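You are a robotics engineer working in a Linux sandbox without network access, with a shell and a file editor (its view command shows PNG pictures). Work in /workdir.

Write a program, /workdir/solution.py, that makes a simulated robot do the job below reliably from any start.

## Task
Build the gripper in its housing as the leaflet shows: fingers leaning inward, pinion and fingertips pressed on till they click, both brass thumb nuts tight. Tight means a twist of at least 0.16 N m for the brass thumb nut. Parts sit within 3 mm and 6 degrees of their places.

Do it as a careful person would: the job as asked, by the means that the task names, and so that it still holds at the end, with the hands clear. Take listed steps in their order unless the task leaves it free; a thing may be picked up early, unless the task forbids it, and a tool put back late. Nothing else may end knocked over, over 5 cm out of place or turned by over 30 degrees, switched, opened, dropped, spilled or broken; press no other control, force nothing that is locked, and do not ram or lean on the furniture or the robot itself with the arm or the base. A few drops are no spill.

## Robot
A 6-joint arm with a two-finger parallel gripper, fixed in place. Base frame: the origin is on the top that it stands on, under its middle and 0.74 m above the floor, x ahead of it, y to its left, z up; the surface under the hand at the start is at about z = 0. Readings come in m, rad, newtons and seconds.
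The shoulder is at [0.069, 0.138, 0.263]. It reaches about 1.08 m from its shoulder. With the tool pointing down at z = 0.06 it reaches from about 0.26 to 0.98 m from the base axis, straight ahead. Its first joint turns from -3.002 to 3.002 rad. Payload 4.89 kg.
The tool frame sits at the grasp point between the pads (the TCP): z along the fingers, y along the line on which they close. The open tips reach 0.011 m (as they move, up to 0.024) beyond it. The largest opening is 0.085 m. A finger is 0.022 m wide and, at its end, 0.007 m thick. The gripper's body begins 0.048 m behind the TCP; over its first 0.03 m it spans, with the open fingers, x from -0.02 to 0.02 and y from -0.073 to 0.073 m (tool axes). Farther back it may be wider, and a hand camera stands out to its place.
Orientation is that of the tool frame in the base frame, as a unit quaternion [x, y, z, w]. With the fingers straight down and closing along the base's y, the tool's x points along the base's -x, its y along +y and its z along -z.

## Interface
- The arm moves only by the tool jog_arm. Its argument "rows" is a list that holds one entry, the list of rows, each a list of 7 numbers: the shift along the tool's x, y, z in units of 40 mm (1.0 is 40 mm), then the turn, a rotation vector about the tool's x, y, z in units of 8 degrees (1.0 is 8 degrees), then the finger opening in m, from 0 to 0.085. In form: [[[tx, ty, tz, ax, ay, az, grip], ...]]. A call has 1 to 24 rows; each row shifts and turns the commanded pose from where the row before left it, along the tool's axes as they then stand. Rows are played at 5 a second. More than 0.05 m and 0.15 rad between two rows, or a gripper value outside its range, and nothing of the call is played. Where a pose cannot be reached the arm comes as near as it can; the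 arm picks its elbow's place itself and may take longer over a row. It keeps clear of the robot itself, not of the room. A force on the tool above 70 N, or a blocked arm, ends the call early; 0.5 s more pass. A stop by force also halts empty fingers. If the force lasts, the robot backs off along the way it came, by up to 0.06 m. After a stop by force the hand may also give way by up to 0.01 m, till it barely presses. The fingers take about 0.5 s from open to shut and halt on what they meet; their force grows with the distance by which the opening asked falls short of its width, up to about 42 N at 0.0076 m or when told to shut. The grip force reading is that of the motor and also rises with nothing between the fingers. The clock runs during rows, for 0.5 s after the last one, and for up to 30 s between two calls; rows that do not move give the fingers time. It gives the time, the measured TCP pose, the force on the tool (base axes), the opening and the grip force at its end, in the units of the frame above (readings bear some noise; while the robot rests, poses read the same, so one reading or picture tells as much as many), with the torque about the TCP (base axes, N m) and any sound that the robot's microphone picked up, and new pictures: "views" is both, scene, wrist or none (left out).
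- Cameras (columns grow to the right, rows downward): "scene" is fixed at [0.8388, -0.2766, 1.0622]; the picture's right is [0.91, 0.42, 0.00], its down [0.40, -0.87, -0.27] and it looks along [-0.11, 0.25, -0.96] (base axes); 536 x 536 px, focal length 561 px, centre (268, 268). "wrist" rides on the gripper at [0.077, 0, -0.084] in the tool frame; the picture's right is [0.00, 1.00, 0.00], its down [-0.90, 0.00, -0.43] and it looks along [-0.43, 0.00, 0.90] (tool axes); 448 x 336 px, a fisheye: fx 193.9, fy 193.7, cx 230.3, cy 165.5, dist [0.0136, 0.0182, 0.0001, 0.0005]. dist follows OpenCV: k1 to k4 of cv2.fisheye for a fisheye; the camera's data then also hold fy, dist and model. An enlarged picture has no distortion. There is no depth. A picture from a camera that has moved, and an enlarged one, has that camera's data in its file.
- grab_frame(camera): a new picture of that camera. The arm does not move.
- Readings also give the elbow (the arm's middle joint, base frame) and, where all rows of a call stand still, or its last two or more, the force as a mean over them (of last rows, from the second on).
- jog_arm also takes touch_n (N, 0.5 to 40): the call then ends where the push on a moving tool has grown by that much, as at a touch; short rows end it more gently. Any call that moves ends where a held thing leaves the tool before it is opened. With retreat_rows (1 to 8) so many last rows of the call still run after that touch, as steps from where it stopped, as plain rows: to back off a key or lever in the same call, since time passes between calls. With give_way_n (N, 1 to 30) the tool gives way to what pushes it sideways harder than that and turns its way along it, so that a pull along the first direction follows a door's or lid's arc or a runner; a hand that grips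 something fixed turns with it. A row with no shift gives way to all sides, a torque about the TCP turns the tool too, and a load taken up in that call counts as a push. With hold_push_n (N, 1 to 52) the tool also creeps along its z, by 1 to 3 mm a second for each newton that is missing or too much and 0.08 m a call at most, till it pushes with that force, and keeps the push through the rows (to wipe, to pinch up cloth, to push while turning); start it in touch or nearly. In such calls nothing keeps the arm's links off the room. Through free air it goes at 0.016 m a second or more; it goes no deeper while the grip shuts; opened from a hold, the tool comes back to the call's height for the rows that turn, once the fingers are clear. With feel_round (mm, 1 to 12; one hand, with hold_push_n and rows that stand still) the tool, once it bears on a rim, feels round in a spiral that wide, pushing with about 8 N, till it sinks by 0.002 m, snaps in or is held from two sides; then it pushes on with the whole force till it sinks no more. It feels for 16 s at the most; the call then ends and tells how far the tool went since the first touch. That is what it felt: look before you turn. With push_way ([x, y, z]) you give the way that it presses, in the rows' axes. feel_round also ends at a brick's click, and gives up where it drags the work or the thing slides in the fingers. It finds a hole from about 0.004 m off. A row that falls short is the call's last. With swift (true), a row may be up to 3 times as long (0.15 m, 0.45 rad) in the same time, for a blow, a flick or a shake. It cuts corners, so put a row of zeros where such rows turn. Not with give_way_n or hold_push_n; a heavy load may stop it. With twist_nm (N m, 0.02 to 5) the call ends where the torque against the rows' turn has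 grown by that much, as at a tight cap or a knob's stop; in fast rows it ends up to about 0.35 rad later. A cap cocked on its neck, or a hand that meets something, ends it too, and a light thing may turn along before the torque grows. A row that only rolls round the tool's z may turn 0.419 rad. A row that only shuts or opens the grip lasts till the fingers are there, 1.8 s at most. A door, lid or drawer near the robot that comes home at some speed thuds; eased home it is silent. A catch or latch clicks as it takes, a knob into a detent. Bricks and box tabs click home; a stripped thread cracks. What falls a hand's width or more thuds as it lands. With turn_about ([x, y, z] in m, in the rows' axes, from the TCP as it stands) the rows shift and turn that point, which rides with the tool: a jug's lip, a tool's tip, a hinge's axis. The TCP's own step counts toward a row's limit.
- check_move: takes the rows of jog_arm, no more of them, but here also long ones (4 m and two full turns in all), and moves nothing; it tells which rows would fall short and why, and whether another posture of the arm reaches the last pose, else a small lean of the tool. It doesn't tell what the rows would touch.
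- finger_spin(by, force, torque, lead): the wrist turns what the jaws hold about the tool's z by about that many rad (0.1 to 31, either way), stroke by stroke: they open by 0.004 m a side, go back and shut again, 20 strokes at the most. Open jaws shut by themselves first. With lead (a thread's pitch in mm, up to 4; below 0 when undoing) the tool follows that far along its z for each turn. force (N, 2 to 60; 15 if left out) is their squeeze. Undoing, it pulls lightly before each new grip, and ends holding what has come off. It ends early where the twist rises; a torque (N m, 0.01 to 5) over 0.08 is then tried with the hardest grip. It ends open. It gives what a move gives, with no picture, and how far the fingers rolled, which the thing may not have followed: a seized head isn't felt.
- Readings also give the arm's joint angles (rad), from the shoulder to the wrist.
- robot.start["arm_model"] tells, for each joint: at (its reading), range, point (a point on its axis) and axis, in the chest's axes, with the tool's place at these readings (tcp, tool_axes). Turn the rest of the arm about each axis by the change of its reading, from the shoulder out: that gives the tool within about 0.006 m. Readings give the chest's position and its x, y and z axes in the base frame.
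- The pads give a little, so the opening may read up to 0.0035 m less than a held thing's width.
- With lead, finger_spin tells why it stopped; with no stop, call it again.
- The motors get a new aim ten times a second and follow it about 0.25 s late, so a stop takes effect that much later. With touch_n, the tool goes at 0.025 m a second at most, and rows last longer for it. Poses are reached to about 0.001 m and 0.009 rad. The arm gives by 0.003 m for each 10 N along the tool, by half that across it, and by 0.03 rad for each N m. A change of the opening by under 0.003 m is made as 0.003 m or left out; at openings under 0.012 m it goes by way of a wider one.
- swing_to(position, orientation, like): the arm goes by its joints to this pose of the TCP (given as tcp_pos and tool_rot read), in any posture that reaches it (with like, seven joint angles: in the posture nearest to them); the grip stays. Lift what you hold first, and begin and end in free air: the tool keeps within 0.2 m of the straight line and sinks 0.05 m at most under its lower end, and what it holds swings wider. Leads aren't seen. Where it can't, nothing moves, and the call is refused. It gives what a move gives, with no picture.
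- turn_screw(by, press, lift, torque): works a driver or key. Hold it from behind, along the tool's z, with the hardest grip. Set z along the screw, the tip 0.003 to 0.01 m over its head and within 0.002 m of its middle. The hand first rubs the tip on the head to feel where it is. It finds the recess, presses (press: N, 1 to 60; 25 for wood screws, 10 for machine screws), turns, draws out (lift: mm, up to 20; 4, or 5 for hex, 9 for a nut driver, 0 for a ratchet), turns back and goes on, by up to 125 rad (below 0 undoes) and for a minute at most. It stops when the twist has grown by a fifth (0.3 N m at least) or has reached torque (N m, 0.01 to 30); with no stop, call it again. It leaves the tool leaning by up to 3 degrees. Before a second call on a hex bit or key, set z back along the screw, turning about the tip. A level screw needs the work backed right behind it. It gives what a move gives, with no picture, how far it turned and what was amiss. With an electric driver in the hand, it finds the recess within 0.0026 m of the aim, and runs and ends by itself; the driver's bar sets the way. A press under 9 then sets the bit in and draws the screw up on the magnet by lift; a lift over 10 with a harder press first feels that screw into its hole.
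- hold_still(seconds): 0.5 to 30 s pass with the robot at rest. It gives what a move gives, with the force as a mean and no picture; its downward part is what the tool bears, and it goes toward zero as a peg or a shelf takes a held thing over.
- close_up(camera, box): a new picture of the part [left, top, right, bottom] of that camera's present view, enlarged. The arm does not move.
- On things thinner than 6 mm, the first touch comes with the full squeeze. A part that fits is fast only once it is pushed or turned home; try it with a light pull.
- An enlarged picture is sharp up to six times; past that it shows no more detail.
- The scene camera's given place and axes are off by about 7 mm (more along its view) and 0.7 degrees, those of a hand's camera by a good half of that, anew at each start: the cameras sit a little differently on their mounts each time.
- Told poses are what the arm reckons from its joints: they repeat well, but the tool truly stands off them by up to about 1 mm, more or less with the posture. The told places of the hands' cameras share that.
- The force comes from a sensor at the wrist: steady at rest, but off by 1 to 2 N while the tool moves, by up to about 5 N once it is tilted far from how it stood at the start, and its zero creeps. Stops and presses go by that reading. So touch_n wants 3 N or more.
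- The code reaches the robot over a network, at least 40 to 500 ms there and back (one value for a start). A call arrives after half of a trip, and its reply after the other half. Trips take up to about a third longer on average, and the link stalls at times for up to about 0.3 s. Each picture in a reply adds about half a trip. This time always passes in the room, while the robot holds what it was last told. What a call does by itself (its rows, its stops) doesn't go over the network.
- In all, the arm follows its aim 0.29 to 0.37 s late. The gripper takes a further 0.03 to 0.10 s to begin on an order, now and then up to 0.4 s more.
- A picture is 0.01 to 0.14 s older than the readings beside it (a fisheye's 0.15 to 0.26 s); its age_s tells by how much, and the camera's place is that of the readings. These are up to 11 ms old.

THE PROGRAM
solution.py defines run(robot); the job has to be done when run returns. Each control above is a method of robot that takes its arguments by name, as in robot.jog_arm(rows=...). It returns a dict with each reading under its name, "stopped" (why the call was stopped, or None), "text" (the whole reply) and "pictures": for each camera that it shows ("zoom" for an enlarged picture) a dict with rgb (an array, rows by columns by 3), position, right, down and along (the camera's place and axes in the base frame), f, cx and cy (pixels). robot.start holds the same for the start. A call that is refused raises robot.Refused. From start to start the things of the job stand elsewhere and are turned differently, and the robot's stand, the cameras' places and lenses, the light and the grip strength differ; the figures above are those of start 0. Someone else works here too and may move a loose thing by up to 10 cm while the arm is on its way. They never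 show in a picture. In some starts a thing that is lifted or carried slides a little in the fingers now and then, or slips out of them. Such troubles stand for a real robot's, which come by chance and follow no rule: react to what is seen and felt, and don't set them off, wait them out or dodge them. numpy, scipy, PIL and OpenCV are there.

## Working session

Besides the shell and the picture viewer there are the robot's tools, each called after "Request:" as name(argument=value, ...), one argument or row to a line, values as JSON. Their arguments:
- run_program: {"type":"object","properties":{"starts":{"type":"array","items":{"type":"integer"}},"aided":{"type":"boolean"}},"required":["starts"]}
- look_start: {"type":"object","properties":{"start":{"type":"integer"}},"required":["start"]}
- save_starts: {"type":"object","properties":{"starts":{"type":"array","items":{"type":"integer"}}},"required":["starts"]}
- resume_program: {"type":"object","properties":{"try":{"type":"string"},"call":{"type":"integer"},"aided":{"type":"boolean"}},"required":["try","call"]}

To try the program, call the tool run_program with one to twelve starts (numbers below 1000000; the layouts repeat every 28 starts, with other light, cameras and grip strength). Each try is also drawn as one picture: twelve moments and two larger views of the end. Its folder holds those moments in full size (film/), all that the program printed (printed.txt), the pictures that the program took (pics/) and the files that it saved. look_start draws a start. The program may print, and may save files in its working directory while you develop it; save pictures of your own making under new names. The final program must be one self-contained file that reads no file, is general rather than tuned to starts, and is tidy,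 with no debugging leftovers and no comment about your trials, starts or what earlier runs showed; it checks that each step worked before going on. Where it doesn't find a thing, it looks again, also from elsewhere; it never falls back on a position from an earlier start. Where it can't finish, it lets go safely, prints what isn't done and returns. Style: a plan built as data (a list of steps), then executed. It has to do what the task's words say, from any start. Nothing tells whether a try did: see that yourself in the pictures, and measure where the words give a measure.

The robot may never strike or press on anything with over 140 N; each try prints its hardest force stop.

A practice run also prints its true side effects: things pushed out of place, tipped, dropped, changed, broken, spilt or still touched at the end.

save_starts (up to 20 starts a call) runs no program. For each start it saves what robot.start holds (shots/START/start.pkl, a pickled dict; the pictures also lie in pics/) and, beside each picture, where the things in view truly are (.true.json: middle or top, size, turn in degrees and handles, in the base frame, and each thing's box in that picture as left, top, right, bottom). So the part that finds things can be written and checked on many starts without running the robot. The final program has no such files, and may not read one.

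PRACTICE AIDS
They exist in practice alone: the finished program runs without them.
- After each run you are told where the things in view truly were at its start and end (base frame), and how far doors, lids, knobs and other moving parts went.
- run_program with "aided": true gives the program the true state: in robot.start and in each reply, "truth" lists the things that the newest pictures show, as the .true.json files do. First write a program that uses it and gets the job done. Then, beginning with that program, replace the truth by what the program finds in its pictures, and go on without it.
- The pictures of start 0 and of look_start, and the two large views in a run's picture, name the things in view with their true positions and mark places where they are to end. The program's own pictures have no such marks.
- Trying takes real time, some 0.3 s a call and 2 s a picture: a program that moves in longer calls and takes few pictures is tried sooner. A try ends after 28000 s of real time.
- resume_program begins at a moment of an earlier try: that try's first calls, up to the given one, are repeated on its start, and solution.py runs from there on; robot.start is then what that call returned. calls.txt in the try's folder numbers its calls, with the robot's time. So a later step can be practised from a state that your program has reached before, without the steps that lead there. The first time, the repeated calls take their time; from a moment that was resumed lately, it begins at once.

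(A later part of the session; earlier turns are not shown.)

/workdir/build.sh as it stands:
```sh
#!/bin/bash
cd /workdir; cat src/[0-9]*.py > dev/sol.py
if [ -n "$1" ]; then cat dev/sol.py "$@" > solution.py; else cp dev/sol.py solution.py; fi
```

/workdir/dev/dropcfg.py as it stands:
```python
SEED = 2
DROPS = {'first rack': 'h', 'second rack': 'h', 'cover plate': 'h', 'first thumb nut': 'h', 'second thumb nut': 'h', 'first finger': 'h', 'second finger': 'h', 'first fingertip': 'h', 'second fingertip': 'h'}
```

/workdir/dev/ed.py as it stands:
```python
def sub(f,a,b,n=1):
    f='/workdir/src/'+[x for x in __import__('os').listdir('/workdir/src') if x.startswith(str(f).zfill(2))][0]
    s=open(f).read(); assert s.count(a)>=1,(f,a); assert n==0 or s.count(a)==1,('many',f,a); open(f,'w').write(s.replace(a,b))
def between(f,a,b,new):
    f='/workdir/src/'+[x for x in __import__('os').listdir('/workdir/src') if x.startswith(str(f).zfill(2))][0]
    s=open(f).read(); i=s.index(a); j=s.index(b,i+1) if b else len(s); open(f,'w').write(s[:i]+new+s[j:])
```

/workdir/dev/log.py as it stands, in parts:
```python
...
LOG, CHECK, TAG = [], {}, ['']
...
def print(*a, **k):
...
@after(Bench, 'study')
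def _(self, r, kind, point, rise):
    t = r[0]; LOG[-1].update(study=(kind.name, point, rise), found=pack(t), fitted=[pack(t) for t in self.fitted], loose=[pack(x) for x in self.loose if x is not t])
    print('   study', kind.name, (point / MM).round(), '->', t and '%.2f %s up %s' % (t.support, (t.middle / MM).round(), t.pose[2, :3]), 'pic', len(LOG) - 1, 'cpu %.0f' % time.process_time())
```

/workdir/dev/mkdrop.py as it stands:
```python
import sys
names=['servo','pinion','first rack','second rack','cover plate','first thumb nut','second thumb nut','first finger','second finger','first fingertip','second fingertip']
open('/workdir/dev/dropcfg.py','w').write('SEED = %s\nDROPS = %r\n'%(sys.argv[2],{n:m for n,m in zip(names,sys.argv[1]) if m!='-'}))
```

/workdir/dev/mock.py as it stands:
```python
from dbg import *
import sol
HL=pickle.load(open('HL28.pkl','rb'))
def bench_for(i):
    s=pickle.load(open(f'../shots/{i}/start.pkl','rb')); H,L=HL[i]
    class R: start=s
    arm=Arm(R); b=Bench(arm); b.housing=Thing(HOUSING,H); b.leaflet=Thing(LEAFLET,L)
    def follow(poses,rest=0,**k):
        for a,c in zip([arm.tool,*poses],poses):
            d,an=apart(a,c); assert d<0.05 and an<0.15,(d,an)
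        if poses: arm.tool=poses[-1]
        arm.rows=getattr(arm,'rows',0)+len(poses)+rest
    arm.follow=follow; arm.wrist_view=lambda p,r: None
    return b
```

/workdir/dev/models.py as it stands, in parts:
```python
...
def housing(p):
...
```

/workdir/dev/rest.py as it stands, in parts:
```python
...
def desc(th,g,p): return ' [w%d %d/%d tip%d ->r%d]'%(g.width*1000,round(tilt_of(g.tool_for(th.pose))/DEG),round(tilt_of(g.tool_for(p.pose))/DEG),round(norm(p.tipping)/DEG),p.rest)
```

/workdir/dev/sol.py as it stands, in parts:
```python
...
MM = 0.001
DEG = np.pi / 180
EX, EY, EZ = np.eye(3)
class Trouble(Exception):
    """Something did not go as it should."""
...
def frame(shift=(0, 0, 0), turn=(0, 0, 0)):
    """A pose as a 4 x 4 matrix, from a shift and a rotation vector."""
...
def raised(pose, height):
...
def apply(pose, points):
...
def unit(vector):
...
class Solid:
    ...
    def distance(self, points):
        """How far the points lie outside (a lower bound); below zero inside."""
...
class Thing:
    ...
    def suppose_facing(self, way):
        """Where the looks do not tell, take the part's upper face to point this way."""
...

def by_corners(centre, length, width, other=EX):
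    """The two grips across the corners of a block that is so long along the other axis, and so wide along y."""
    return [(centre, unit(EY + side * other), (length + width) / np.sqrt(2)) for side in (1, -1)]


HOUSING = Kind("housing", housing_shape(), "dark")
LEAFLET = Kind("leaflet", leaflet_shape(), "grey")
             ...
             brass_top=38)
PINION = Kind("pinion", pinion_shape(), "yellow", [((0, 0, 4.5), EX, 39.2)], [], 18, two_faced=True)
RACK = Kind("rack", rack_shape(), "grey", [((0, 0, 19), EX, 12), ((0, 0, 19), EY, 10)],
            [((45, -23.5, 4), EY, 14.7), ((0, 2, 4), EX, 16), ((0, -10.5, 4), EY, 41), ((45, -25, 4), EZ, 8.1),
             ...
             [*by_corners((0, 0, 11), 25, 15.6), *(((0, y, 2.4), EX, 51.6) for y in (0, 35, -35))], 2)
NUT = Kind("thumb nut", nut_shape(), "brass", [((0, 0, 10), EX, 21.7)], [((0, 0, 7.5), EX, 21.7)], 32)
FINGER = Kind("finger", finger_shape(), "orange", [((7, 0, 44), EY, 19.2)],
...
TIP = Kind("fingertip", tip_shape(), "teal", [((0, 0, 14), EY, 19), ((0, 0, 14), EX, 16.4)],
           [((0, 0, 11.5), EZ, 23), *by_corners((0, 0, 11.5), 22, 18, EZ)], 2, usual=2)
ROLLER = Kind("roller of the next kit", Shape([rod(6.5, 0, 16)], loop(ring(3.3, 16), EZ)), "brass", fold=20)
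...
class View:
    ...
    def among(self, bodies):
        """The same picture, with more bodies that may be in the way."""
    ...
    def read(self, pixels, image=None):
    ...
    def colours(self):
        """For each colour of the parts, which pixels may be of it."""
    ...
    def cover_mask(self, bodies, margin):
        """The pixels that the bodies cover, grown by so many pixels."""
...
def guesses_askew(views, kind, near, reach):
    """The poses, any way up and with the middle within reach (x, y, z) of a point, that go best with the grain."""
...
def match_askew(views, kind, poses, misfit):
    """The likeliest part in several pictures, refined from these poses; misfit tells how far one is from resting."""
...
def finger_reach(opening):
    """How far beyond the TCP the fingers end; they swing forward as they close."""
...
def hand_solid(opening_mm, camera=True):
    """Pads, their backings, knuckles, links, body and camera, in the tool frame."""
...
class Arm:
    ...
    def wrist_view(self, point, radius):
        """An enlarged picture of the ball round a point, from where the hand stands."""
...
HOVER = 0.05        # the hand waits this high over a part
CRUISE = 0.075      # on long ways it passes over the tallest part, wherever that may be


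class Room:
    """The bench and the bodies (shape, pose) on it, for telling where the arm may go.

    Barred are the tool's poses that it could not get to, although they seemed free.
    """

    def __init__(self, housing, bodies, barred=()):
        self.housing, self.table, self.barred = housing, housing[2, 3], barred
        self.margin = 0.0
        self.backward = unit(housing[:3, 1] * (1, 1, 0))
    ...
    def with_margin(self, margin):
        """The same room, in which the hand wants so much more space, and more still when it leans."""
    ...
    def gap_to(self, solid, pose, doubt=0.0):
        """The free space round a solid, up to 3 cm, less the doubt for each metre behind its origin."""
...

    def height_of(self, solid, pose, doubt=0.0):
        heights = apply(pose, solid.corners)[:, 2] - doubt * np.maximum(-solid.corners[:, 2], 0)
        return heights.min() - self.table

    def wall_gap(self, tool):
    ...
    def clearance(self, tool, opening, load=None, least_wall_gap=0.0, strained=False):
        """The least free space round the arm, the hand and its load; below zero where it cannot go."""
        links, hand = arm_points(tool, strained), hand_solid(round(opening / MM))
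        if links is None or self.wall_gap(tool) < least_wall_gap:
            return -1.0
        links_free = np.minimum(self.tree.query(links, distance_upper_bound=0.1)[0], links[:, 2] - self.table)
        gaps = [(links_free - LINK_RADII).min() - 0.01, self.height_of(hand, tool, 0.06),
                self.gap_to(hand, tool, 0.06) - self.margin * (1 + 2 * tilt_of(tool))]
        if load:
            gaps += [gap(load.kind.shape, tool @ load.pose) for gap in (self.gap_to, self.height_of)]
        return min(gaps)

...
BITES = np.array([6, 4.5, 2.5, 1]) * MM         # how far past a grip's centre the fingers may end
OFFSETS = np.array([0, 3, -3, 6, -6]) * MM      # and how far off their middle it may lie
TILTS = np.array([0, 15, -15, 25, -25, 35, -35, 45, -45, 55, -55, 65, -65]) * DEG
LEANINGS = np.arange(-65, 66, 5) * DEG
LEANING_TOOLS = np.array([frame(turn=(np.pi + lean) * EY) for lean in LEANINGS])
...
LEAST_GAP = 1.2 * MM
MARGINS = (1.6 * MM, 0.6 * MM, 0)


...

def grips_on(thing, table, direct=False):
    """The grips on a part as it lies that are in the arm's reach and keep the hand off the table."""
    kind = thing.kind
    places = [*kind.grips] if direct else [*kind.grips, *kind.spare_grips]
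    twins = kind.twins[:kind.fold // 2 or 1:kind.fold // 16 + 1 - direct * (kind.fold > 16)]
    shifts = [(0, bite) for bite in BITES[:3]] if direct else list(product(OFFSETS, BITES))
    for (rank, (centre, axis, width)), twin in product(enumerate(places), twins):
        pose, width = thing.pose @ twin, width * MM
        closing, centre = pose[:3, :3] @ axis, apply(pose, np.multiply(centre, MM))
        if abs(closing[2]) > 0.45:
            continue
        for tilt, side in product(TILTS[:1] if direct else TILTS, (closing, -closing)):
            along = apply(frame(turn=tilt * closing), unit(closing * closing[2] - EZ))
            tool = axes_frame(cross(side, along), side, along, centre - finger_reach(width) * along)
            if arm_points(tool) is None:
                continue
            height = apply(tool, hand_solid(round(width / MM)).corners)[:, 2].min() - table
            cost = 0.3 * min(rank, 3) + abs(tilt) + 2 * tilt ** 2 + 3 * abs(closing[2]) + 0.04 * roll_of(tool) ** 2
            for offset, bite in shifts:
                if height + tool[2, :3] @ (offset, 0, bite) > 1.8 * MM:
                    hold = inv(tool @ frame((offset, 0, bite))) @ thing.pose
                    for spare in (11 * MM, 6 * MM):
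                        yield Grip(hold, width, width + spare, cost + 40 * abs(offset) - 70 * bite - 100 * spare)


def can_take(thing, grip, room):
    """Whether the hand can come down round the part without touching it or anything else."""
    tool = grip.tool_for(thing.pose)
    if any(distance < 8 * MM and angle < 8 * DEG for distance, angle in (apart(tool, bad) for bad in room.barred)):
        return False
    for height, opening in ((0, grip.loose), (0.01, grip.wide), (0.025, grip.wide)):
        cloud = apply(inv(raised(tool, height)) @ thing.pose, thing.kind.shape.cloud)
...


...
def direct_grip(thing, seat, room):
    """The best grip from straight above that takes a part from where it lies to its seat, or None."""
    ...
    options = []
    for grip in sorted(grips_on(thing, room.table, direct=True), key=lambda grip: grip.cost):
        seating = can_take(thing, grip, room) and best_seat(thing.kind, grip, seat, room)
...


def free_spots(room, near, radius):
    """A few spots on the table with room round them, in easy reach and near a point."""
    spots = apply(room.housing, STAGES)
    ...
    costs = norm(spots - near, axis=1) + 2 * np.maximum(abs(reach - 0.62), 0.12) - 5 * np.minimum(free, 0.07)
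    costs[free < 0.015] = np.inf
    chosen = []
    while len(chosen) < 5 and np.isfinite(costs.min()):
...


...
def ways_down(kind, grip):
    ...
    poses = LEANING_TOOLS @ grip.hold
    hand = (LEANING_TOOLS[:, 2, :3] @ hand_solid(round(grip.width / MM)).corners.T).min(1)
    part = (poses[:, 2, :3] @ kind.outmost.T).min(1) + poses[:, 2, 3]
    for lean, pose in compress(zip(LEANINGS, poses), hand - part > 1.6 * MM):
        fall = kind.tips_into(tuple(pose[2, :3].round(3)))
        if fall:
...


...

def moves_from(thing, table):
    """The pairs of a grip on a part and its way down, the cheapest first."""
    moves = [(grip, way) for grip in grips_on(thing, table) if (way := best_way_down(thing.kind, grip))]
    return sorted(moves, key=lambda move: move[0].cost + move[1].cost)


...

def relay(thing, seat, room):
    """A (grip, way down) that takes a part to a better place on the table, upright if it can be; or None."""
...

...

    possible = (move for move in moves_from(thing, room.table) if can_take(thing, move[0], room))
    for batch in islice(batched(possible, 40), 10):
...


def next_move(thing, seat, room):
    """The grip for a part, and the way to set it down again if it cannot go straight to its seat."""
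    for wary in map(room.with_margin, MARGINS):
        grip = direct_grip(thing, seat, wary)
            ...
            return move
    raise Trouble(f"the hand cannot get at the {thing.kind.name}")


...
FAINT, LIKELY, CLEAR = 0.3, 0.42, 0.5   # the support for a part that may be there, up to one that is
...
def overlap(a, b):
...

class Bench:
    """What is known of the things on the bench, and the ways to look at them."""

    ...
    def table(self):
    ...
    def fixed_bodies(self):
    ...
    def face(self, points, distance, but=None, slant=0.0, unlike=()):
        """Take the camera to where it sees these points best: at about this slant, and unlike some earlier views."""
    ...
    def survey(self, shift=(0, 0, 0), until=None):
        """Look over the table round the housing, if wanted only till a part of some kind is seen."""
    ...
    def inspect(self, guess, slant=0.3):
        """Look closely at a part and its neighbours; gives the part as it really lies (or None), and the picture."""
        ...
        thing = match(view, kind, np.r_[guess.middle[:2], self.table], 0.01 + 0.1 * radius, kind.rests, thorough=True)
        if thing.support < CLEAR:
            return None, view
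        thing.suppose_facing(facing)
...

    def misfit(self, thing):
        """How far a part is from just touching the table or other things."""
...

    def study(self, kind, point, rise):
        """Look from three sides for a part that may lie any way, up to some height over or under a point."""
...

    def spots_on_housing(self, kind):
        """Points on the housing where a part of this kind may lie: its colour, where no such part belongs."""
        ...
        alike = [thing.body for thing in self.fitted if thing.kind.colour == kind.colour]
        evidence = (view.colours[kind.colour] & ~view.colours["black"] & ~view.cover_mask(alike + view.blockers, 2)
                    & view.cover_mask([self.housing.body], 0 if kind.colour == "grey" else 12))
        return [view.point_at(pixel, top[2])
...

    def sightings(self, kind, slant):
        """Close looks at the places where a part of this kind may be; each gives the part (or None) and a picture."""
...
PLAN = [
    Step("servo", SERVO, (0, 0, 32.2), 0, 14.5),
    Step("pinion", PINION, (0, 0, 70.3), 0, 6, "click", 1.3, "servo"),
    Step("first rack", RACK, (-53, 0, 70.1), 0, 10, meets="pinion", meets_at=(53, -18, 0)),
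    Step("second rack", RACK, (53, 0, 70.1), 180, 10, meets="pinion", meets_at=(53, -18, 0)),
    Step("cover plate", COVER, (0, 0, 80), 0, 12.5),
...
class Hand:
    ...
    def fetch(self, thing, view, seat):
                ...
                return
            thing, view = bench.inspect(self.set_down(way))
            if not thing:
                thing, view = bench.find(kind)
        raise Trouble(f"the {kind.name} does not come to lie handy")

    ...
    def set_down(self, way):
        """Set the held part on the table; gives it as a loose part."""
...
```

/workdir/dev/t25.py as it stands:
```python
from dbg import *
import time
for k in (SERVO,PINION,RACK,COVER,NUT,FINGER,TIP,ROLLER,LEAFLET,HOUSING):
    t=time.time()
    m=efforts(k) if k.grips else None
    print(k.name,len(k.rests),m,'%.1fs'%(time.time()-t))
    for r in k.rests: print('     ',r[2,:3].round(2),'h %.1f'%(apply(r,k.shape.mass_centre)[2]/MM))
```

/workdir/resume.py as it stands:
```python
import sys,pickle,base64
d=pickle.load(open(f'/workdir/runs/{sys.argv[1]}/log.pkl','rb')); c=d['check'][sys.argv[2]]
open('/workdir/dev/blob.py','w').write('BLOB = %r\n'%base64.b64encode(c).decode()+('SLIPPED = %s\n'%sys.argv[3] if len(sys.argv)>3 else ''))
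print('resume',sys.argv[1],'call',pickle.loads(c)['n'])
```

```bash
cd /workdir/dev && cat > /tmp/e1.py <<'EOF'
from ed import *
sub(60,"CRUISE = 0.075      # on long ways it passes over the tallest part, wherever that may be\n",
"CRUISE = 0.075      # on long ways it passes over the tallest part, wherever that may be\nDOUBT = 0.06        # the hand's outline is less sure by this much for each metre behind the TCP\n")
sub(60,"self.height_of(hand, tool, 0.06)","self.height_of(hand, tool, DOUBT)")
sub(60,"self.gap_to(hand, tool, 0.06)","self.gap_to(hand, tool, DOUBT)")
sub(60,'''    def height_of(self, solid, pose, doubt=0.0):
        heights = apply(pose, solid.corners)[:, 2] - doubt * np.maximum(-solid.corners[:, 2], 0)
        return heights.min() - self.table
''','''    def height_of(self, solid, pose, doubt=0.0):
        return lowest_of(solid, pose, doubt) - self.table
''')
sub(60,'''class Room:
''','''def lowest_of(solid, poses, doubt=0.0):
    """The height of a solid's lowest point in one pose or several, less the doubt for each metre behind its origin."""
    heights = poses[..., 2, :3] @ solid.corners.T - doubt * np.maximum(-solid.corners[:, 2], 0)
    return heights.min(-1) + poses[..., 2, 3]


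class Room:
''')
sub(65,"height = apply(tool, hand_solid(round(width / MM)).corners)[:, 2].min() - table","height = lowest_of(hand_solid(round(width / MM)), tool, DOUBT) - table")
sub(65,"(offset, 0, bite) > 1.8 * MM:","(offset, 0, bite) > LEAST_GAP + 0.5 * MM:")
sub(65,'''    hand = (LEANING_TOOLS[:, 2, :3] @ hand_solid(round(grip.width / MM)).corners.T).min(1)
    part = (poses[:, 2, :3] @ kind.outmost.T).min(1) + poses[:, 2, 3]
    for lean, pose in compress(zip(LEANINGS, poses), hand - part > 1.6 * MM):
''','''    heights = lowest_of(hand_solid(round(grip.width / MM)), LEANING_TOOLS, DOUBT) - lowest_of(kind.shape, poses)
    for lean, pose in compress(zip(LEANINGS, poses), heights > LEAST_GAP + 0.3 * MM):
''')
sub(65,"    costs[free < 0.015] = np.inf\n","    costs[(free < 0.015) | (norm((spots - near)[:, :2], axis=1) < 0.025)] = np.inf\n")
sub(65,"in easy reach and near a point.","in easy reach and near a point, but not at it.")
between(70,"    def study(","    def spots_on_housing",'''    def study(self, kind, point, rise=None):
        """Look from three sides for a part that may lie any way: on the table, or within some rise of a point."""
        radius, views = kind.shape.radius, []
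        if rise is None:
            point, rise = np.r_[point[:2], self.table + 0.004 + radius / 2], radius / 2
        aside = 0.008 + 0.5 * radius
        for slant in (0, 0.55, 0.55):
            self.face(point[None], 0.23, slant=slant, unlike=views)
            views.append(self.arm.wrist_view(point, radius + aside + 0.6 * rise).among(self.fixed_bodies()))
        thing = match_askew(views, kind, guesses_askew(views, kind, point, (aside, aside, rise)), self.misfit)
        return self.accept(thing, LIKELY, EZ), views[0]

''')
between(70,"        if thing.support < CLEAR:\n            return None, view","    def misfit",'''        return self.accept(thing, CLEAR, facing), view

    def accept(self, thing, least, facing):
        """The part, now listed in place of whatever was thought to lie there; None if its support is too small."""
        if thing.support < least:
            return None
        thing.suppose_facing(facing)
        self.loose = [other for other in self.loose if not overlap(thing, other)] + [thing]
        return thing

''')
between(70,"    def sightings(",None,'''    def sightings(self, kind, left):
        """Close looks at ever less likely places for a part; each gives the part (or None) and a picture."""
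        if left:
            yield self.inspect(left)
            yield self.study(kind, left.middle)
        for shift, slant in ((None, 0.3), ((0, 0, 0), 0.5), ((-0.1, 0.08, 0), 0), ((0.08, -0.06, 0), 0.6)):
            if shift:
                self.survey(shift, until=kind)
                self.fallen.add(kind)
            if kind in self.fallen:
                for spot in self.spots_on_housing(kind):
                    yield self.study(kind, spot, 0.035)
            for _ in range(5):
                if guess := likeliest(self.loose, kind):
                    yield self.inspect(guess, slant)
            for _ in range(3):
                if hint := likeliest(self.hints, kind):
                    self.hints = [other for other in self.hints if norm(other.middle - hint.middle) > 0.03]
                    yield self.study(kind, hint.middle)

    def find(self, kind, left=None):
        """A loose part of this kind and a close picture of it; if one was just left somewhere, that one."""
        for thing, view in self.sightings(kind, left):
            if thing:
                return thing, view
        raise Trouble(f"no {kind.name} is to be seen")


''')
sub(70,"class Bench:",'''def likeliest(things, kind):
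    return max((thing for thing in things if thing.kind is kind), key=lambda thing: thing.support, default=None)


class Bench:''')
sub(80,'''            thing, view = bench.inspect(self.set_down(way))
            if not thing:
                thing, view = bench.find(kind)
''','''            thing, view = bench.find(kind, self.set_down(way))
''')
EOF
python - <<'EOF'
exec(open('/tmp/e1.py').read())
s=open('log.py').read()
s=s.replace("def _(self, r, kind, point, rise):\n    t = r[0]; LOG[-1].update(study=(kind.name, point, rise)","def _(self, r, kind, point):\n    t = r[0]; LOG[-1].update(study=(kind.name, point)")
open('log.py','w').write(s)
EOF
cd .. && ./build.sh && cd dev && sed -i 's/n%30==0/n%60==0/' t.py && timeout 300 python t.py; python t25.py | grep -v "^  "; python show.py 035_start30 148,149,150,183,184,185 3
```

```text
[0.   9.98 8.76 8.46 6.86] [ 0.    1.   -0.    0.01] 0.0005215885108000722
1 4.36  [w20 35/50 tip5 ->r0] 24 6
2 4.38  [w20 35/45 tip10 ->r0] 24 6
3 4.45  [w20 35/45 tip10 ->r0] 24 6
4 4.52  [w20 35/45 tip10 ->r0] 24 6
60 8.47  [w64 0/0 tip0 ->r2] 24 6
120 8.74  [w64 0/0 tip0 ->r2] 24 6
180 8.98  [w64 0/0 tip0 ->r2] 24 6
servo 6 [ 0.    7.65  7.6   7.65 14.55  7.65] 2.2s
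pinion 3 [ 0.    8.46 17.96] 0.5s
rack 4 [ 0.    8.97 14.46 20.69] 2.8s
cover plate 2 [ 0.   20.81] 1.3s
thumb nut 4 [ 0.    8.    5.55 17.28] 0.6s
finger 5 [0.   9.98 8.76 8.46 6.86] 1.6s
fingertip 4 [ 0.    7.72  7.9  15.9 ] 0.8s
roller of the next kit 3 None 0.0s
leaflet 3 None 0.0s
housing 7 None 0.0s
```

View /tmp/m.png

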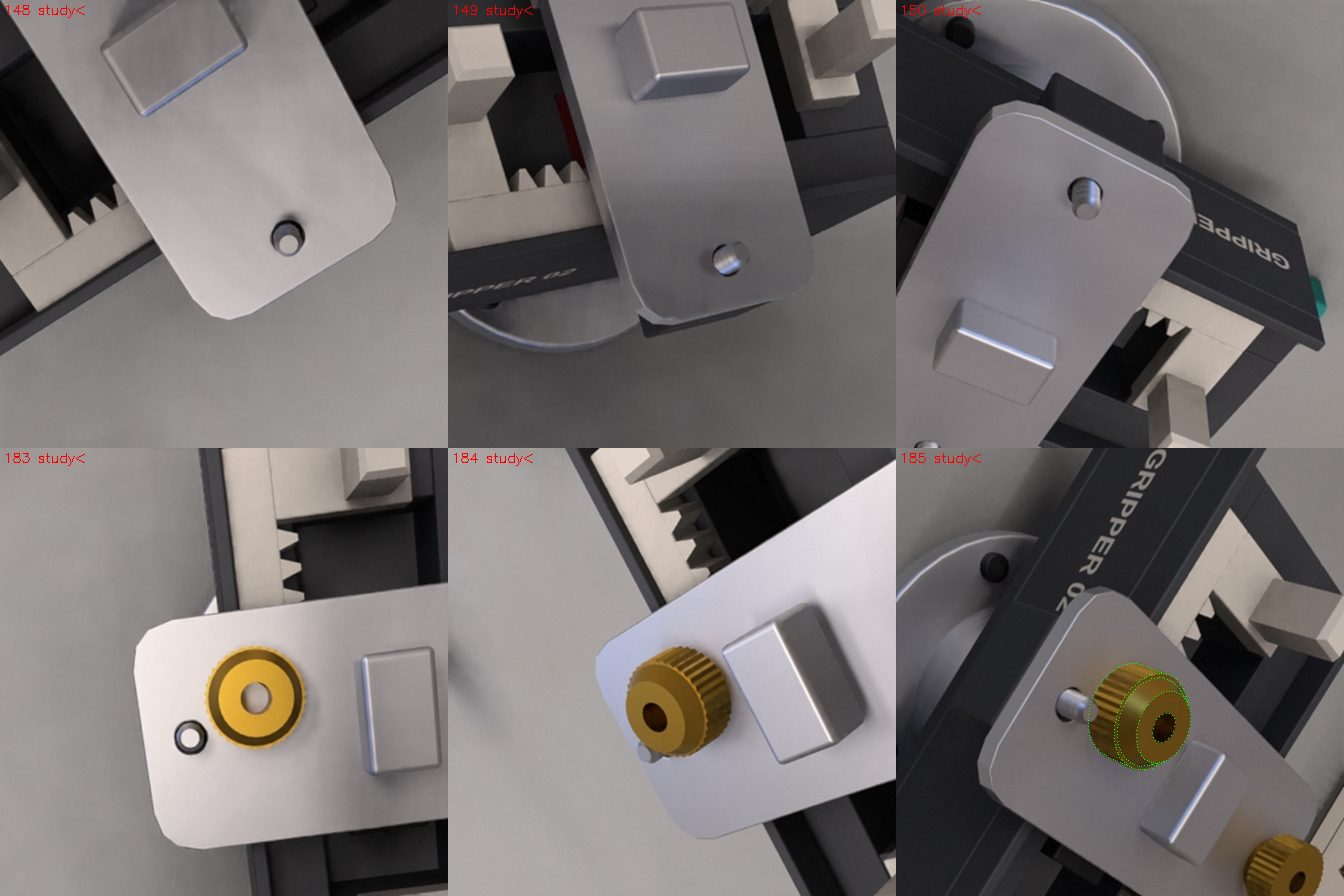

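```bash
cd /workdir/dev && cat > /tmp/e1.py <<'EOF'
from ed import *
sub(70,'''        evidence = (view.colours[kind.colour] & ~view.colours["black"] & ~view.cover_mask(alike + view.blockers, 2)
''','''        colour = "yellow" if kind is NUT else kind.colour   # steel glares like brass
        evidence = (view.colours[colour] & ~view.colours["black"] & ~view.cover_mask(alike + view.blockers, 2)
''')
EOF
python -c "exec(open('/tmp/e1.py').read())"; cd .. && python resume.py 035_start30 "second finger" && python dev/mkdrop.py --------hhh 3 && ./build.sh dev/blob.py dev/log.py dev/dropcfg.py dev/drop.py
```

```text
resume 035_start30 call 732
```

Request:
resume_program(
  try="035_start30",
  call=732,
)

```text
start 30: the program ran to its end; ended at 2855 s after 197 calls; force stops 0; side effects: none; picture: runs/036_start30/film.png
truly, at the start (base frame, m): servo middle [0.683, 0.438, 0.022], turned -96.0 degrees; toothed rack middle [0.501, 0.066, 0.016], turned -49.0 degrees; gripper finger middle [0.904, 0.399, 0.032], turned -81.0 degrees; toothed rack middle [0.57, 0.447, 0.016], turned 38.0 degrees; gripper finger middle [0.536, 0.538, 0.032], turned -123.0 degrees; cover plate middle [0.565, 0.203, 0.009], turned 94.0 degrees; pinion middle [0.857, 0.457, 0.005], turned 0.0 degrees; fingertip middle [0.652, 0.481, 0.008], turned 90.0 degrees; fingertip middle [0.722, 0.395, 0.008], turned 51.0 degrees; brass thumb nut middle [0.475, 0.163, 0.007], turned -147.0 degrees; brass thumb nut middle [0.441, 0.189, 0.007], turned -135.0 degrees; roller middle [0.348, 0.086, 0.008], turned -135.0 degrees; roller middle [0.332, 0.134, 0.008], turned -135.0 degrees; roller middle [0.301, 0.103, 0.008], turned -135.0 degrees; roller middle [0.316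, 0.054, 0.008], turned -135.0 degrees; lobed disc middle [0.375, -0.021, 0.01], turned -123.0 degrees
truly, at the end (base frame, m): servo middle [0.643, 0.318, 0.054], turned -134.0 degrees; toothed rack middle [0.645, 0.304, 0.086], turned 45.0 degrees; gripper finger middle [0.616, 0.291, 0.11], turned 45.0 degrees; toothed rack middle [0.656, 0.346, 0.086], turned -136.0 degrees; gripper finger middle [0.684, 0.359, 0.11], turned -136.0 degrees; cover plate middle [0.651, 0.325, 0.089], turned 45.0 degrees; fingertip middle [0.663, 0.302, 0.094], turned -1.0 degrees; fingertip middle [0.722, 0.395, 0.008], turned 122.0 degrees; brass thumb nut middle [0.618, 0.358, 0.091], turned 111.0 degrees; brass thumb nut middle [0.683, 0.293, 0.091], turned 131.0 degrees; leaflet middle [0.819, 0.102, 0.133], turned -133.0 degrees; roller middle [0.332, 0.134, 0.008], turned -135.0 degrees; roller middle [0.348, 0.086, 0.008], turned -135.0 degrees; roller middle [0.301, 0.103, 0.008], turned -135.0 degrees
   SLID [ 1.46 -0.21 -2.97 -0.02  2.98  0.02] q 0.63 gap 20.8 pic 12
Trouble: injected drop h second finger.
   SLID [ 0.73 -0.3   0.18 -0.    1.32 -0.  ] q 0.84 gap 19.2 pic 30
   SLID [-0.38 -0.02 -0.25  0.    2.43 -0.  ] q 0.83 gap 18.4 pic 43
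Trouble: injected drop h first fingertip.
Trouble: the hand cannot get at the fingertip.
Trouble: the hand cannot get at the fingertip.
Trouble: the hand cannot get at the fingertip.
Trouble: the hand cannot get at the fingertip.
Trouble: the hand cannot get at the fingertip.
Not done: first fingertip, second fingertip
 done 9
```

```bash
cd /workdir; cat > dev/brief.sh <<'EOF'
#!/bin/bash
grep -v "^The \|^loose\|jog_arm {'touch_n': [34]}\|hold_push_n': \(2\|1[0248]\|2[25]\)}.*| None | {'mean force': [^h]*$\|lined\|entered\|finger_spin\|^housing" /workdir/runs/$1*/full.txt | sed 's/\[[-0-9. ]*\] q 0/q 0/; s/ cpu.*//; s/; the commanded.*//' | cut -c1-150
EOF
chmod +x dev/brief.sh; dev/brief.sh 036
```

```text
== second finger call 732 t 0
   inspect finger q 0.93 -> 0.81 [796. 512.  10.] up -0.00 pic 4
   took w20 tilt 0 q 0.49 gap 21.3 pic 6
   inspect finger q 0.82 -> 0.75 [547. 558.  10.] up 0.00 pic 10
   SLID q 0.63 gap 20.8 pic 12
   took w20 tilt 45 q 0.63 gap 20.8 pic 12
   inspect finger q 0.39 -> 0.83 [529. 539.  33.] up 1.00 pic 16
   took w19 tilt 0 q 0.50 gap 19.2 pic 18
   INJECTED h [603. 306. 156.]
Trouble: injected drop h second finger.
   inspect finger q 0.99 -> 0.85 [522. 424.  11.] up -0.38 pic 22
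   took w19 tilt 45 q 0.75 gap 19.2 pic 24
   inspect finger q 0.87 -> 0.91 [525. 453.  33.] up 1.00 pic 28
   SLID q 0.84 gap 19.2 pic 30
   took w19 tilt 0 q 0.84 gap 19.2 pic 30
   measured q 0.73 pic 39
== first fingertip call 839 t 2519.5
   inspect fingertip q 0.69 -> 0.88 [652. 481.   9.] up -0.00 pic 41
   SLID q 0.83 gap 18.4 pic 43
   took w19 tilt 45 q 0.83 gap 18.4 pic 43
   inspect fingertip q 0.53 -> 0.79 [610. 494.  12.] up 1.00 pic 47
   took w19 tilt 0 q 0.87 gap 18.4 pic 49
   INJECTED h [677. 353. 174.]
Trouble: injected drop h first fingertip.
   study fingertip [665. 303.  86.] -> 0.76 [663. 302.  96.] up [-0.01  1.   -0.01] pic 54
Trouble: the hand cannot get at the fingertip.
   study fingertip [664. 300.  86.] -> 0.65 [663. 302.  96.] up [-0.02  1.   -0.02] pic 58
Trouble: the hand cannot get at the fingertip.
   study fingertip [664. 300.  86.] -> 0.68 [663. 302.  96.] up [-0.02  1.   -0.02] pic 62
Trouble: the hand cannot get at the fingertip.
   study fingertip [665. 300.  86.] -> 0.65 [663. 302.  96.] up [-0.02  1.   -0.02] pic 66
Trouble: the hand cannot get at the fingertip.
   study fingertip [664. 300.  86.] -> 0.67 [664. 302.  96.] up [-0.   -1.   -0.02] pic 70
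Trouble: the hand cannot get at the fingertip.
Not done: first fingertip, second fingertip
```

```bash
cd /workdir/dev && cat > /tmp/e1.py <<'EOF'
from ed import *
between(65,"def grips_on(","    for (rank, (centre",'''def grips_on(thing, table, bites=BITES, direct=False):
    """The grips on a part as it lies that are in the arm's reach and keep the hand off the table."""
    kind = thing.kind
    places = [*kind.grips] if direct else [*kind.grips, *kind.spare_grips]
    twins = kind.twins[:kind.fold // 2 or 1:kind.fold // 16 + 1 - direct * (kind.fold > 16)]
    shifts = list(product(OFFSETS[:1] if direct else OFFSETS, bites))
''')
sub(65,"OFFSETS = np.array","NIPS = np.array([-1.5, -4, -6.5]) * MM          # or, in a tight spot, before it\nOFFSETS = np.array")
sub(65,"grips_on(thing, room.table, direct=True)","grips_on(thing, room.table, BITES[:3], direct=True)")
sub(65,'''    for height, opening in ((0, grip.loose), (0.01''','''    x, y, z = apply(grip.hold, thing.kind.shape.cloud).T
    between_pads = y[(abs(x) < 10 * MM) & (z < finger_reach(grip.width) - 0.5 * MM)]
    if min(between_pads.max(initial=0), -between_pads.min(initial=0)) < grip.width / 2 - 1.5 * MM:
        return False
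    for height, opening in ((0, grip.loose), (0.01''')
sub(65,"def moves_from(thing, table):","def moves_from(thing, table, bites=BITES):")
sub(65,"for grip in grips_on(thing, table) if (way","for grip in grips_on(thing, table, bites) if (way")
sub(65,"def relay(thing, seat, room):","def relay(thing, seat, room, bites):")
sub(65,"moves_from(thing, room.table) if can_take","moves_from(thing, room.table, bites) if can_take")
between(65,"    for wary in map(","    raise Trouble(f\"the hand cannot get",'''    for margin, bites in ((1.6, BITES), (0.6, BITES), (0.6, NIPS), (0, BITES), (0, NIPS)):
        wary = room.with_margin(margin * MM)
        grip = direct_grip(thing, seat, wary)
        move = (grip, None) if grip else relay(thing, seat, wary, bites)
        if move:
            return move
''')
sub(65,"MARGINS = (1.6 * MM, 0.6 * MM, 0)\n","")
sub(20,"[((0, 0, 4.5), EX, 39.2)], [], 18, two_faced=True)","[((0, 0, 4.5), EX, 39.2)],\n              [((x, 0, 4.5), EZ, 9) for x in (10, -10)], 18, two_faced=True)")
sub(20,"[((0, 0, 7.5), EX, 21.7)], 32)","[((0, 0, 7.5), EX, 21.7), ((0, 0, 6.5), EZ, 13.1)], 32)")
between(20,"def by_corners(","HOUSING = Kind",'''def by_corners(centre, length, width, axes=(EX, EY)):
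    """The two grips across the corners of a block of this length and width along two axes."""
    return [(centre, unit(axes[1] + side * axes[0]), (length + width) / np.sqrt(2)) for side in (1, -1)]


''')
sub(20,"           [((0, 0, 11.5), EZ, 23), *by_corners((0, 0, 11.5), 22, 18, EZ)], 2, usual=2)",
"           [((0, 0, 11.5), EZ, 23), *by_corners((0, 0, 11.5), 22, 18, (EZ, EY)),\n            *by_corners((0, 0, 11.5), 22, 15, (EZ, EX)), *by_corners((0, 0, 14), 15.4, 18)], 2, usual=2)")
EOF
python -c "exec(open('/tmp/e1.py').read())"; cd .. && ./build.sh && cd dev && cat > t27.py <<'EOF'
from mock import *
from rest import desc
rng=np.random.default_rng(int(sys.argv[1]))
for n in [int(a) for a in sys.argv[2].split(',')]:
  st=PLAN[n]; kind=st.kind
  for rep in range(int(sys.argv[3])):
    i=rng.integers(28); b=bench_for(i); H=b.housing.pose; t=time.time()
    for s2 in PLAN[:n]: b.fitted.append(Thing(s2.kind,H@frame(np.array(s2.at)*MM,s2.yaw*DEG*EZ)))
    room=b.room()
    while True:
        ri=rng.integers(len(kind.rests)); xy=rng.uniform(-1,1,2)*(.075,.057)
        P=H@frame((*xy,0),rng.uniform(0,6.28)*EZ)@kind.rests[ri]
        for z in (0.0853,0.0803,0.0785,0.0705,0.047):
            th=Thing(kind,raised(P,z)); g=room.gap_to(*th.body)
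            under=apply(th.pose,kind.shape.mass_centre); under[2]=H[2,3]+z-0.001
            if g>-0.0003 and min(s.distance(apply(inv(p),under[None]))[0] for s,p in room.bodies)<0: break
        else: continue
        break
    seat=H@frame(np.array(st.at)*MM,st.yaw*DEG*EZ); s='%s r%d at %s:'%(st.name,ri,(apply(inv(H),th.middle)/MM).round())
    try:
        g,p=next_move(th,seat,room); s+=' direct' if p is None else desc(th,g,p)
    except Trouble as e: s+=' FAIL'
    print(s,'%.0fs'%(time.time()-t),flush=True)
EOF
(timeout 560 python t27.py 1 9,5 12 > /tmp/a.txt 2>&1 &  timeout 560 python t27.py 2 10,7,8,1 6 > /tmp/b.txt 2>&1; wait); cat /tmp/a.txt; echo; cat /tmp/b.txt
```

```text
first fingertip r3 at [-26.  33.  97.]: [w16 15/65 tip10 ->r2] 88s
first fingertip r3 at [-74.  17.  82.]: [w16 45/45 tip0 ->r2] 132s
first fingertip r0 at [58. 18. 90.]: [w19 15/15 tip0 ->r0] 52s
first fingertip r2 at [25. -5. 95.]: [w26 15/15 tip0 ->r2] 152s
first fingertip r2 at [-59. -34.  90.]: [w23 0/0 tip0 ->r2] 25s
first fingertip r1 at [41. 33. 88.]: [w19 0/0 tip0 ->r1] 55s

second fingertip r3 at [-4. 22. 97.]: [w23 15/15 tip0 ->r3] 77s
second fingertip r2 at [64. 32. 90.]: [w16 0/0 tip0 ->r2] 14s
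second fingertip r2 at [ -9. -23.  95.]: [w26 35/35 tip0 ->r2] 137s
second fingertip r3 at [55. 33. 92.]: [w16 35/45 tip10 ->r2] 30s
second fingertip r1 at [ 26. -34.  93.]: [w28 0/0 tip0 ->r1] 123s
second fingertip r3 at [19. 22. 97.]: [w23 15/15 tip0 ->r3] 124s
first finger r0 at [  3.  20. 117.]: direct 0s
first finger r2 at [-73.  33.  90.]: [w8 55/35 tip0 ->r0] 7s
first finger r0 at [ 17. -25. 117.]: direct 0s
```

```bash
cd /workdir/dev && cat > /tmp/e1.py <<'EOF'
from ed import *
sub(65,'''    for height, opening in ((0, grip.loose), (0.01''','''    beside = apply(inv(tool), room.points[room.tree.query_ball_point(tool[:3, 3], 0.025 + grip.wide / 2)])
    if hand_solid(round(grip.wide / MM)).distance(beside).min(initial=1) < LEAST_GAP + room.margin:
        return False
    for height, opening in ((0, grip.loose), (0.01''')
EOF
python -c "exec(open('/tmp/e1.py').read())"; cd .. && ./build.sh dev/log.py; cd dev; (timeout 250 python t8.py 0 0 2 5 13 > /tmp/a.txt 2>&1 &  timeout 250 python t8.py 180 17 21 22 23 > /tmp/b.txt 2>&1; wait); cat /tmp/a.txt /tmp/b.txt
```

```text
0 rvo(40) ion(39) ack>15/15(12) ack(12) ate>25/25(15) nut(21) nut>25/25(21) ger(19) ger(19) tip>45/45(19) tip[3.6]>0/0>35/55(19) 44s
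2 rvo>0/0(40) ion(39) ack(12) ack(12) ate(15) nut(21) nut(21) ger>15/15(19) ger(19) tip>15/50(19) tip[4.7]>15/15>35/55(19) 36s
5 rvo>0/0(40) ion(39) ack(12) ack(12) ate(15) nut>15/15(21) nut>35/35(21) ger(19) ger(19) tip[4.1]>0/0>45/45(19) tip>45/45(19) 33s
13 rvo(40) ion(39) ack[3.5](12) ack>15/15(12) ate>15/15(15) nut>15/15(21) nut(21) ger(19) ger(19) tip[4.5]>0/0>45/45(19) tip>15/50(19) 36s
17 rvo(40) ion(39) ack(12) ack(12) ate(15) nut(21) nut(21) ger(19) ger>0/0(19) tip>15/15>45/45(19) tip>0/0>35/55(19) 31s
21 rvo(40) ion(39) ack(12) ack(12) ate(15) nut(21) nut>15/15(21) ger(19) ger(19) tip[4.6]>15/65(19) tip>25/50(19) 44s
22 rvo(40) ion(39) ack>15/15(12) ack(12) ate(15) nut(21) nut>25/25(21) ger(19) ger[4.8](19) tip>0/0>45/45(19) tip>45/45(19) 43s
23 rvo(40) ion(39) ack(12) ack>45/45(12) ate(15) nut(21) nut(21) ger(19) ger>15/15(19) tip[4.7]>15/15>45/45(19) tip>45/45(19) 32s
```

Request:
run_program(
  starts=[57,59,60,61],
)

```text
start 57: the program ran to its end; ended at 1143 s after 450 calls; force stops 0; side effects: none; picture: runs/037_start57/film.png
truly, at the start (base frame, m): servo middle [0.371, -0.384, 0.022], turned 50.0 degrees; toothed rack middle [0.672, -0.476, 0.016], turned 135.0 degrees; gripper finger middle [0.532, -0.058, 0.032], turned -44.0 degrees; toothed rack middle [0.573, -0.469, 0.016], turned 142.0 degrees; gripper finger middle [0.321, -0.352, 0.032], turned 171.0 degrees; cover plate middle [0.845, -0.411, 0.009], turned 163.0 degrees; pinion middle [0.648, -0.236, 0.005], turned -75.0 degrees; fingertip middle [0.512, -0.27, 0.008], turned 43.0 degrees; fingertip middle [0.758, -0.267, 0.008], turned 86.0 degrees; brass thumb nut middle [0.599, -0.56, 0.007], turned -76.0 degrees; brass thumb nut middle [0.927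, -0.467, 0.007], turned -101.0 degrees; leaflet middle [0.913, -0.202, 0.133], turned -50.0 degrees
truly, at the end (base frame, m): servo middle [0.672, -0.347, 0.054], turned -45.0 degrees; toothed rack middle [0.686, -0.346, 0.086], turned 134.0 degrees; gripper finger middle [0.698, -0.375, 0.11], turned 134.0 degrees; toothed rack middle [0.644, -0.334, 0.086], turned -45.0 degrees; gripper finger middle [0.63, -0.305, 0.11], turned -46.0 degrees; cover plate middle [0.665, -0.34, 0.089], turned 135.0 degrees; fingertip middle [0.694, -0.371, 0.146], turned 134.0 degrees; fingertip middle [0.635, -0.309, 0.146], turned 135.0 degrees; brass thumb nut middle [0.697, -0.307, 0.091], turned -94.0 degrees; brass thumb nut middle [0.632, -0.372, 0.091], turned -132.0 degrees; leaflet middle [0.913, -0.202, 0.133], turned -50.0 degrees; roller middle [0.856, -0.658, 0.008], turned -45.0 degrees; roller middle [0.904, -0.642, 0.008], turned -45.0 degrees; roller middle [0.887, -0.689, 0.008], turned -45.0 degrees; roller middle [0.935, -0.674, 0.008], turned -45.0 degrees
   SLID [ 2.51  0.04 -1.23 -0.    0.26  0.09] q 0.73 gap 39.9 pic 25
   SLID [ -3.18   0.11   3.39  -0.   -10.04   0.24] q 0.77 gap 12.2 pic 51
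   SLID [ 0.73 -0.07  0.48 -0.   -0.    0.23] q 0.65 gap 16.0 pic 75
Trouble: the arm stopped on its way: stopped in row 5: the held thing left the tool; the commanded pose is now the measured one.
 done 11

start 59: the program ran to its end; ended at 1238 s after 503 calls; force stops 0; side effects: none; picture: runs/037_start59/film.png
truly, at the start (base frame, m): servo middle [0.7, -0.213, 0.022], turned 127.0 degrees; toothed rack middle [1.053, -0.121, 0.016], turned -105.0 degrees; gripper finger middle [0.576, -0.251, 0.032], turned -24.0 degrees; toothed rack middle [0.987, -0.385, 0.016], turned -86.0 degrees; gripper finger middle [0.912, -0.191, 0.032], turned -175.0 degrees; cover plate middle [0.919, -0.062, 0.009], turned 100.0 degrees; pinion middle [0.633, -0.187, 0.005], turned 168.0 degrees; fingertip middle [0.611, -0.06, 0.008], turned 32.0 degrees; fingertip middle [0.764, -0.247, 0.008], turned 5.0 degrees; brass thumb nut middle [0.866, -0.353, 0.007], turned -5.0 degrees; brass thumb nut middle [0.835, 0.023, 0.007], turned -39.0 degrees
truly, at the end (base frame, m): servo middle [0.77, -0.12, 0.054], turned 0.0 degrees; toothed rack middle [0.78, -0.11, 0.086], turned -179.0 degrees; gripper finger middle [0.71, -0.119, 0.11], turned 0.0 degrees; toothed rack middle [0.74, -0.13, 0.086], turned -1.0 degrees; gripper finger middle [0.81, -0.119, 0.11], turned -179.0 degrees; cover plate middle [0.76, -0.121, 0.089], turned -180.0 degrees; fingertip middle [0.804, -0.119, 0.146], turned 180.0 degrees; fingertip middle [0.716, -0.119, 0.146], turned 180.0 degrees; brass thumb nut middle [0.76, -0.166, 0.091], turned -24.0 degrees; brass thumb nut middle [0.76, -0.074, 0.091], turned -93.0 degrees; leaflet middle [0.728, 0.168,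 0.133], turned 1.0 degrees; roller middle [1.12, -0.21, 0.008], turned 0.0 degrees; roller middle [1.143, -0.165, 0.008], turned 0.0 degrees; roller middle [1.165, -0.21, 0.008], turned 0.0 degrees; roller middle [1.188, -0.165, 0.008], turned 0.0 degrees
   SLID [-5.32 -0.14  4.28  0.   -0.88 -0.  ] q 0.82 gap 20.0 pic 24
   SLID [-0.64 -0.26 -0.47 -0.    0.01 -0.11] q 0.81 gap 39.2 pic 50
Trouble: the fingers did not close on the thumb nut.
   SLID [-2.58 -0.23  1.23 -0.   -0.12  0.  ] q 0.66 gap 20.9 pic 139
 done 11

start 60: the program ran to its end; ended at 1177 s after 443 calls; force stops 0; side effects: none; picture: runs/037_start60/film.png
truly, at the start (base frame, m): servo middle [0.427, -0.251, 0.022], turned -180.0 degrees; toothed rack middle [0.747, -0.596, 0.016], turned -81.0 degrees; gripper finger middle [0.549, -0.492, 0.032], turned -16.0 degrees; toothed rack middle [0.599, -0.583, 0.016], turned -174.0 degrees; gripper finger middle [0.612, -0.286, 0.032], turned 108.0 degrees; cover plate middle [0.772, -0.455, 0.009], turned -37.0 degrees; pinion middle [0.419, -0.399, 0.005], turned 1.0 degrees; fingertip middle [0.754, -0.329, 0.008], turned 144.0 degrees; fingertip middle [0.645, -0.235, 0.008], turned -43.0 degrees; brass thumb nut middle [0.533, -0.427, 0.007], turned -80.0 degrees; brass thumb nut middle [0.726, -0.701, 0.007], turned -108.0 degrees
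truly, at the end (base frame, m): servo middle [0.672, -0.417, 0.054], turned -45.0 degrees; toothed rack middle [0.643, -0.404, 0.086], turned -45.0 degrees; toothed rack middle [0.686, -0.417, 0.086], turned 136.0 degrees; gripper finger middle [0.701, -0.446, 0.11], turned 136.0 degrees; cover plate middle [0.664, -0.41, 0.089], turned -45.0 degrees; fingertip middle [0.696, -0.441, 0.146], turned 135.0 degrees; fingertip middle [0.634, -0.38, 0.146], turned 135.0 degrees; brass thumb nut middle [0.632, -0.443, 0.091], turned -129.0 degrees; brass thumb nut middle [0.697, -0.378, 0.091], turned -117.0 degrees; leaflet middle [0.893, -0.266, 0.133], turned -43.0 degrees; roller middle [0.856, -0.728, 0.008], turned -45.0 degrees; roller middle [0.904, -0.713, 0.008], turned -45.0 degrees; roller middle [0.887, -0.76, 0.008], turned -45.0 degrees
   SLID [ 0.98  0.23  1.57  0.    2.3  -0.02] q 0.67 gap 39.9 pic 26
   SLID [ 0.59  0.49  0.47 -0.   -0.01 -0.14] q 0.81 gap 39.1 pic 37
   SLID [ 0.57  0.41  0.46  0.   -0.   -0.  ] q 0.71 gap 22.4 pic 90
Trouble: the fingertip is not where it was.
   SLID [-0.38  0.29 -1.18  0.    1.26  0.01] q 0.60 gap 28.9 pic 174
 done 11

start 61: the program ran to its end; ended at 1674 s after 615 calls; force stops 0; side effects: none; picture: runs/037_start61/film.png
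truly, at the start (base frame, m): servo middle [0.726, 0.007, 0.022], turned -98.0 degrees; toothed rack middle [0.736, -0.107, 0.016], turned 168.0 degrees; gripper finger middle [0.466, 0.166, 0.032], turned -18.0 degrees; toothed rack middle [0.938, -0.009, 0.016], turned -161.0 degrees; gripper finger middle [0.563, -0.118, 0.032], turned 144.0 degrees; cover plate middle [0.857, 0.121, 0.009], turned -144.0 degrees; pinion middle [0.536, 0.135, 0.005], turned -50.0 degrees; fingertip middle [0.666, 0.035, 0.008], turned -74.0 degrees; fingertip middle [0.609, 0.156, 0.008], turned -54.0 degrees; brass thumb nut middle [1.04, 0.077, 0.007], turned -98.0 degrees; brass thumb nut middle [1.083, 0.158, 0.007], turned 104.0 degrees
truly, at the end (base frame, m): servo middle [0.72, 0.13, 0.054], turned -1.0 degrees; toothed rack middle [0.69, 0.12, 0.086], turned 0.0 degrees; gripper finger middle [0.76, 0.129, 0.11], turned 180.0 degrees; toothed rack middle [0.73, 0.14, 0.086], turned -180.0 degrees; gripper finger middle [0.66, 0.13, 0.11], turned 0.0 degrees; cover plate middle [0.71, 0.13, 0.089], turned 180.0 degrees; fingertip middle [0.754, 0.129, 0.146], turned -180.0 degrees; fingertip middle [0.666, 0.13, 0.146], turned 179.0 degrees; brass thumb nut middle [0.71, 0.084, 0.091], turned 13.0 degrees; brass thumb nut middle [0.71, 0.176, 0.091], turned 110.0 degrees; leaflet middle [0.793, 0.356, 0.133], turned -16.0 degrees; roller middle [1.07, 0.04, 0.008], turned 0.0 degrees; roller middle [1.093, 0.085, 0.008], turned 0.0 degrees; roller middle [1.115, 0.04, 0.008], turned 0.0 degrees
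   SLID [-0.11 -0.01 -5.03 -0.    0.01  0.11] q 0.82 gap 39.3 pic 47
   SLID [ 0.24  0.29  0.74 -0.   -0.    0.06] q 0.67 gap 11.9 pic 65
Trouble: the thumb nut did not come up.
   SLID [ 0.72  0.01  0.48 -0.   -0.    0.  ] q 0.69 gap 22.4 pic 117
Trouble: the fingers did not close on the thumb nut.
Trouble: the arm stopped on its way: stopped in row 12: the held thing left the tool; the commanded pose is now the measured one.
 done 11
```

```bash
cd /workdir; ls runs/037_start57
```

```text
calls.txt
film
film.png
full.txt
log.pkl
pics
printed.txt
solution.py
```

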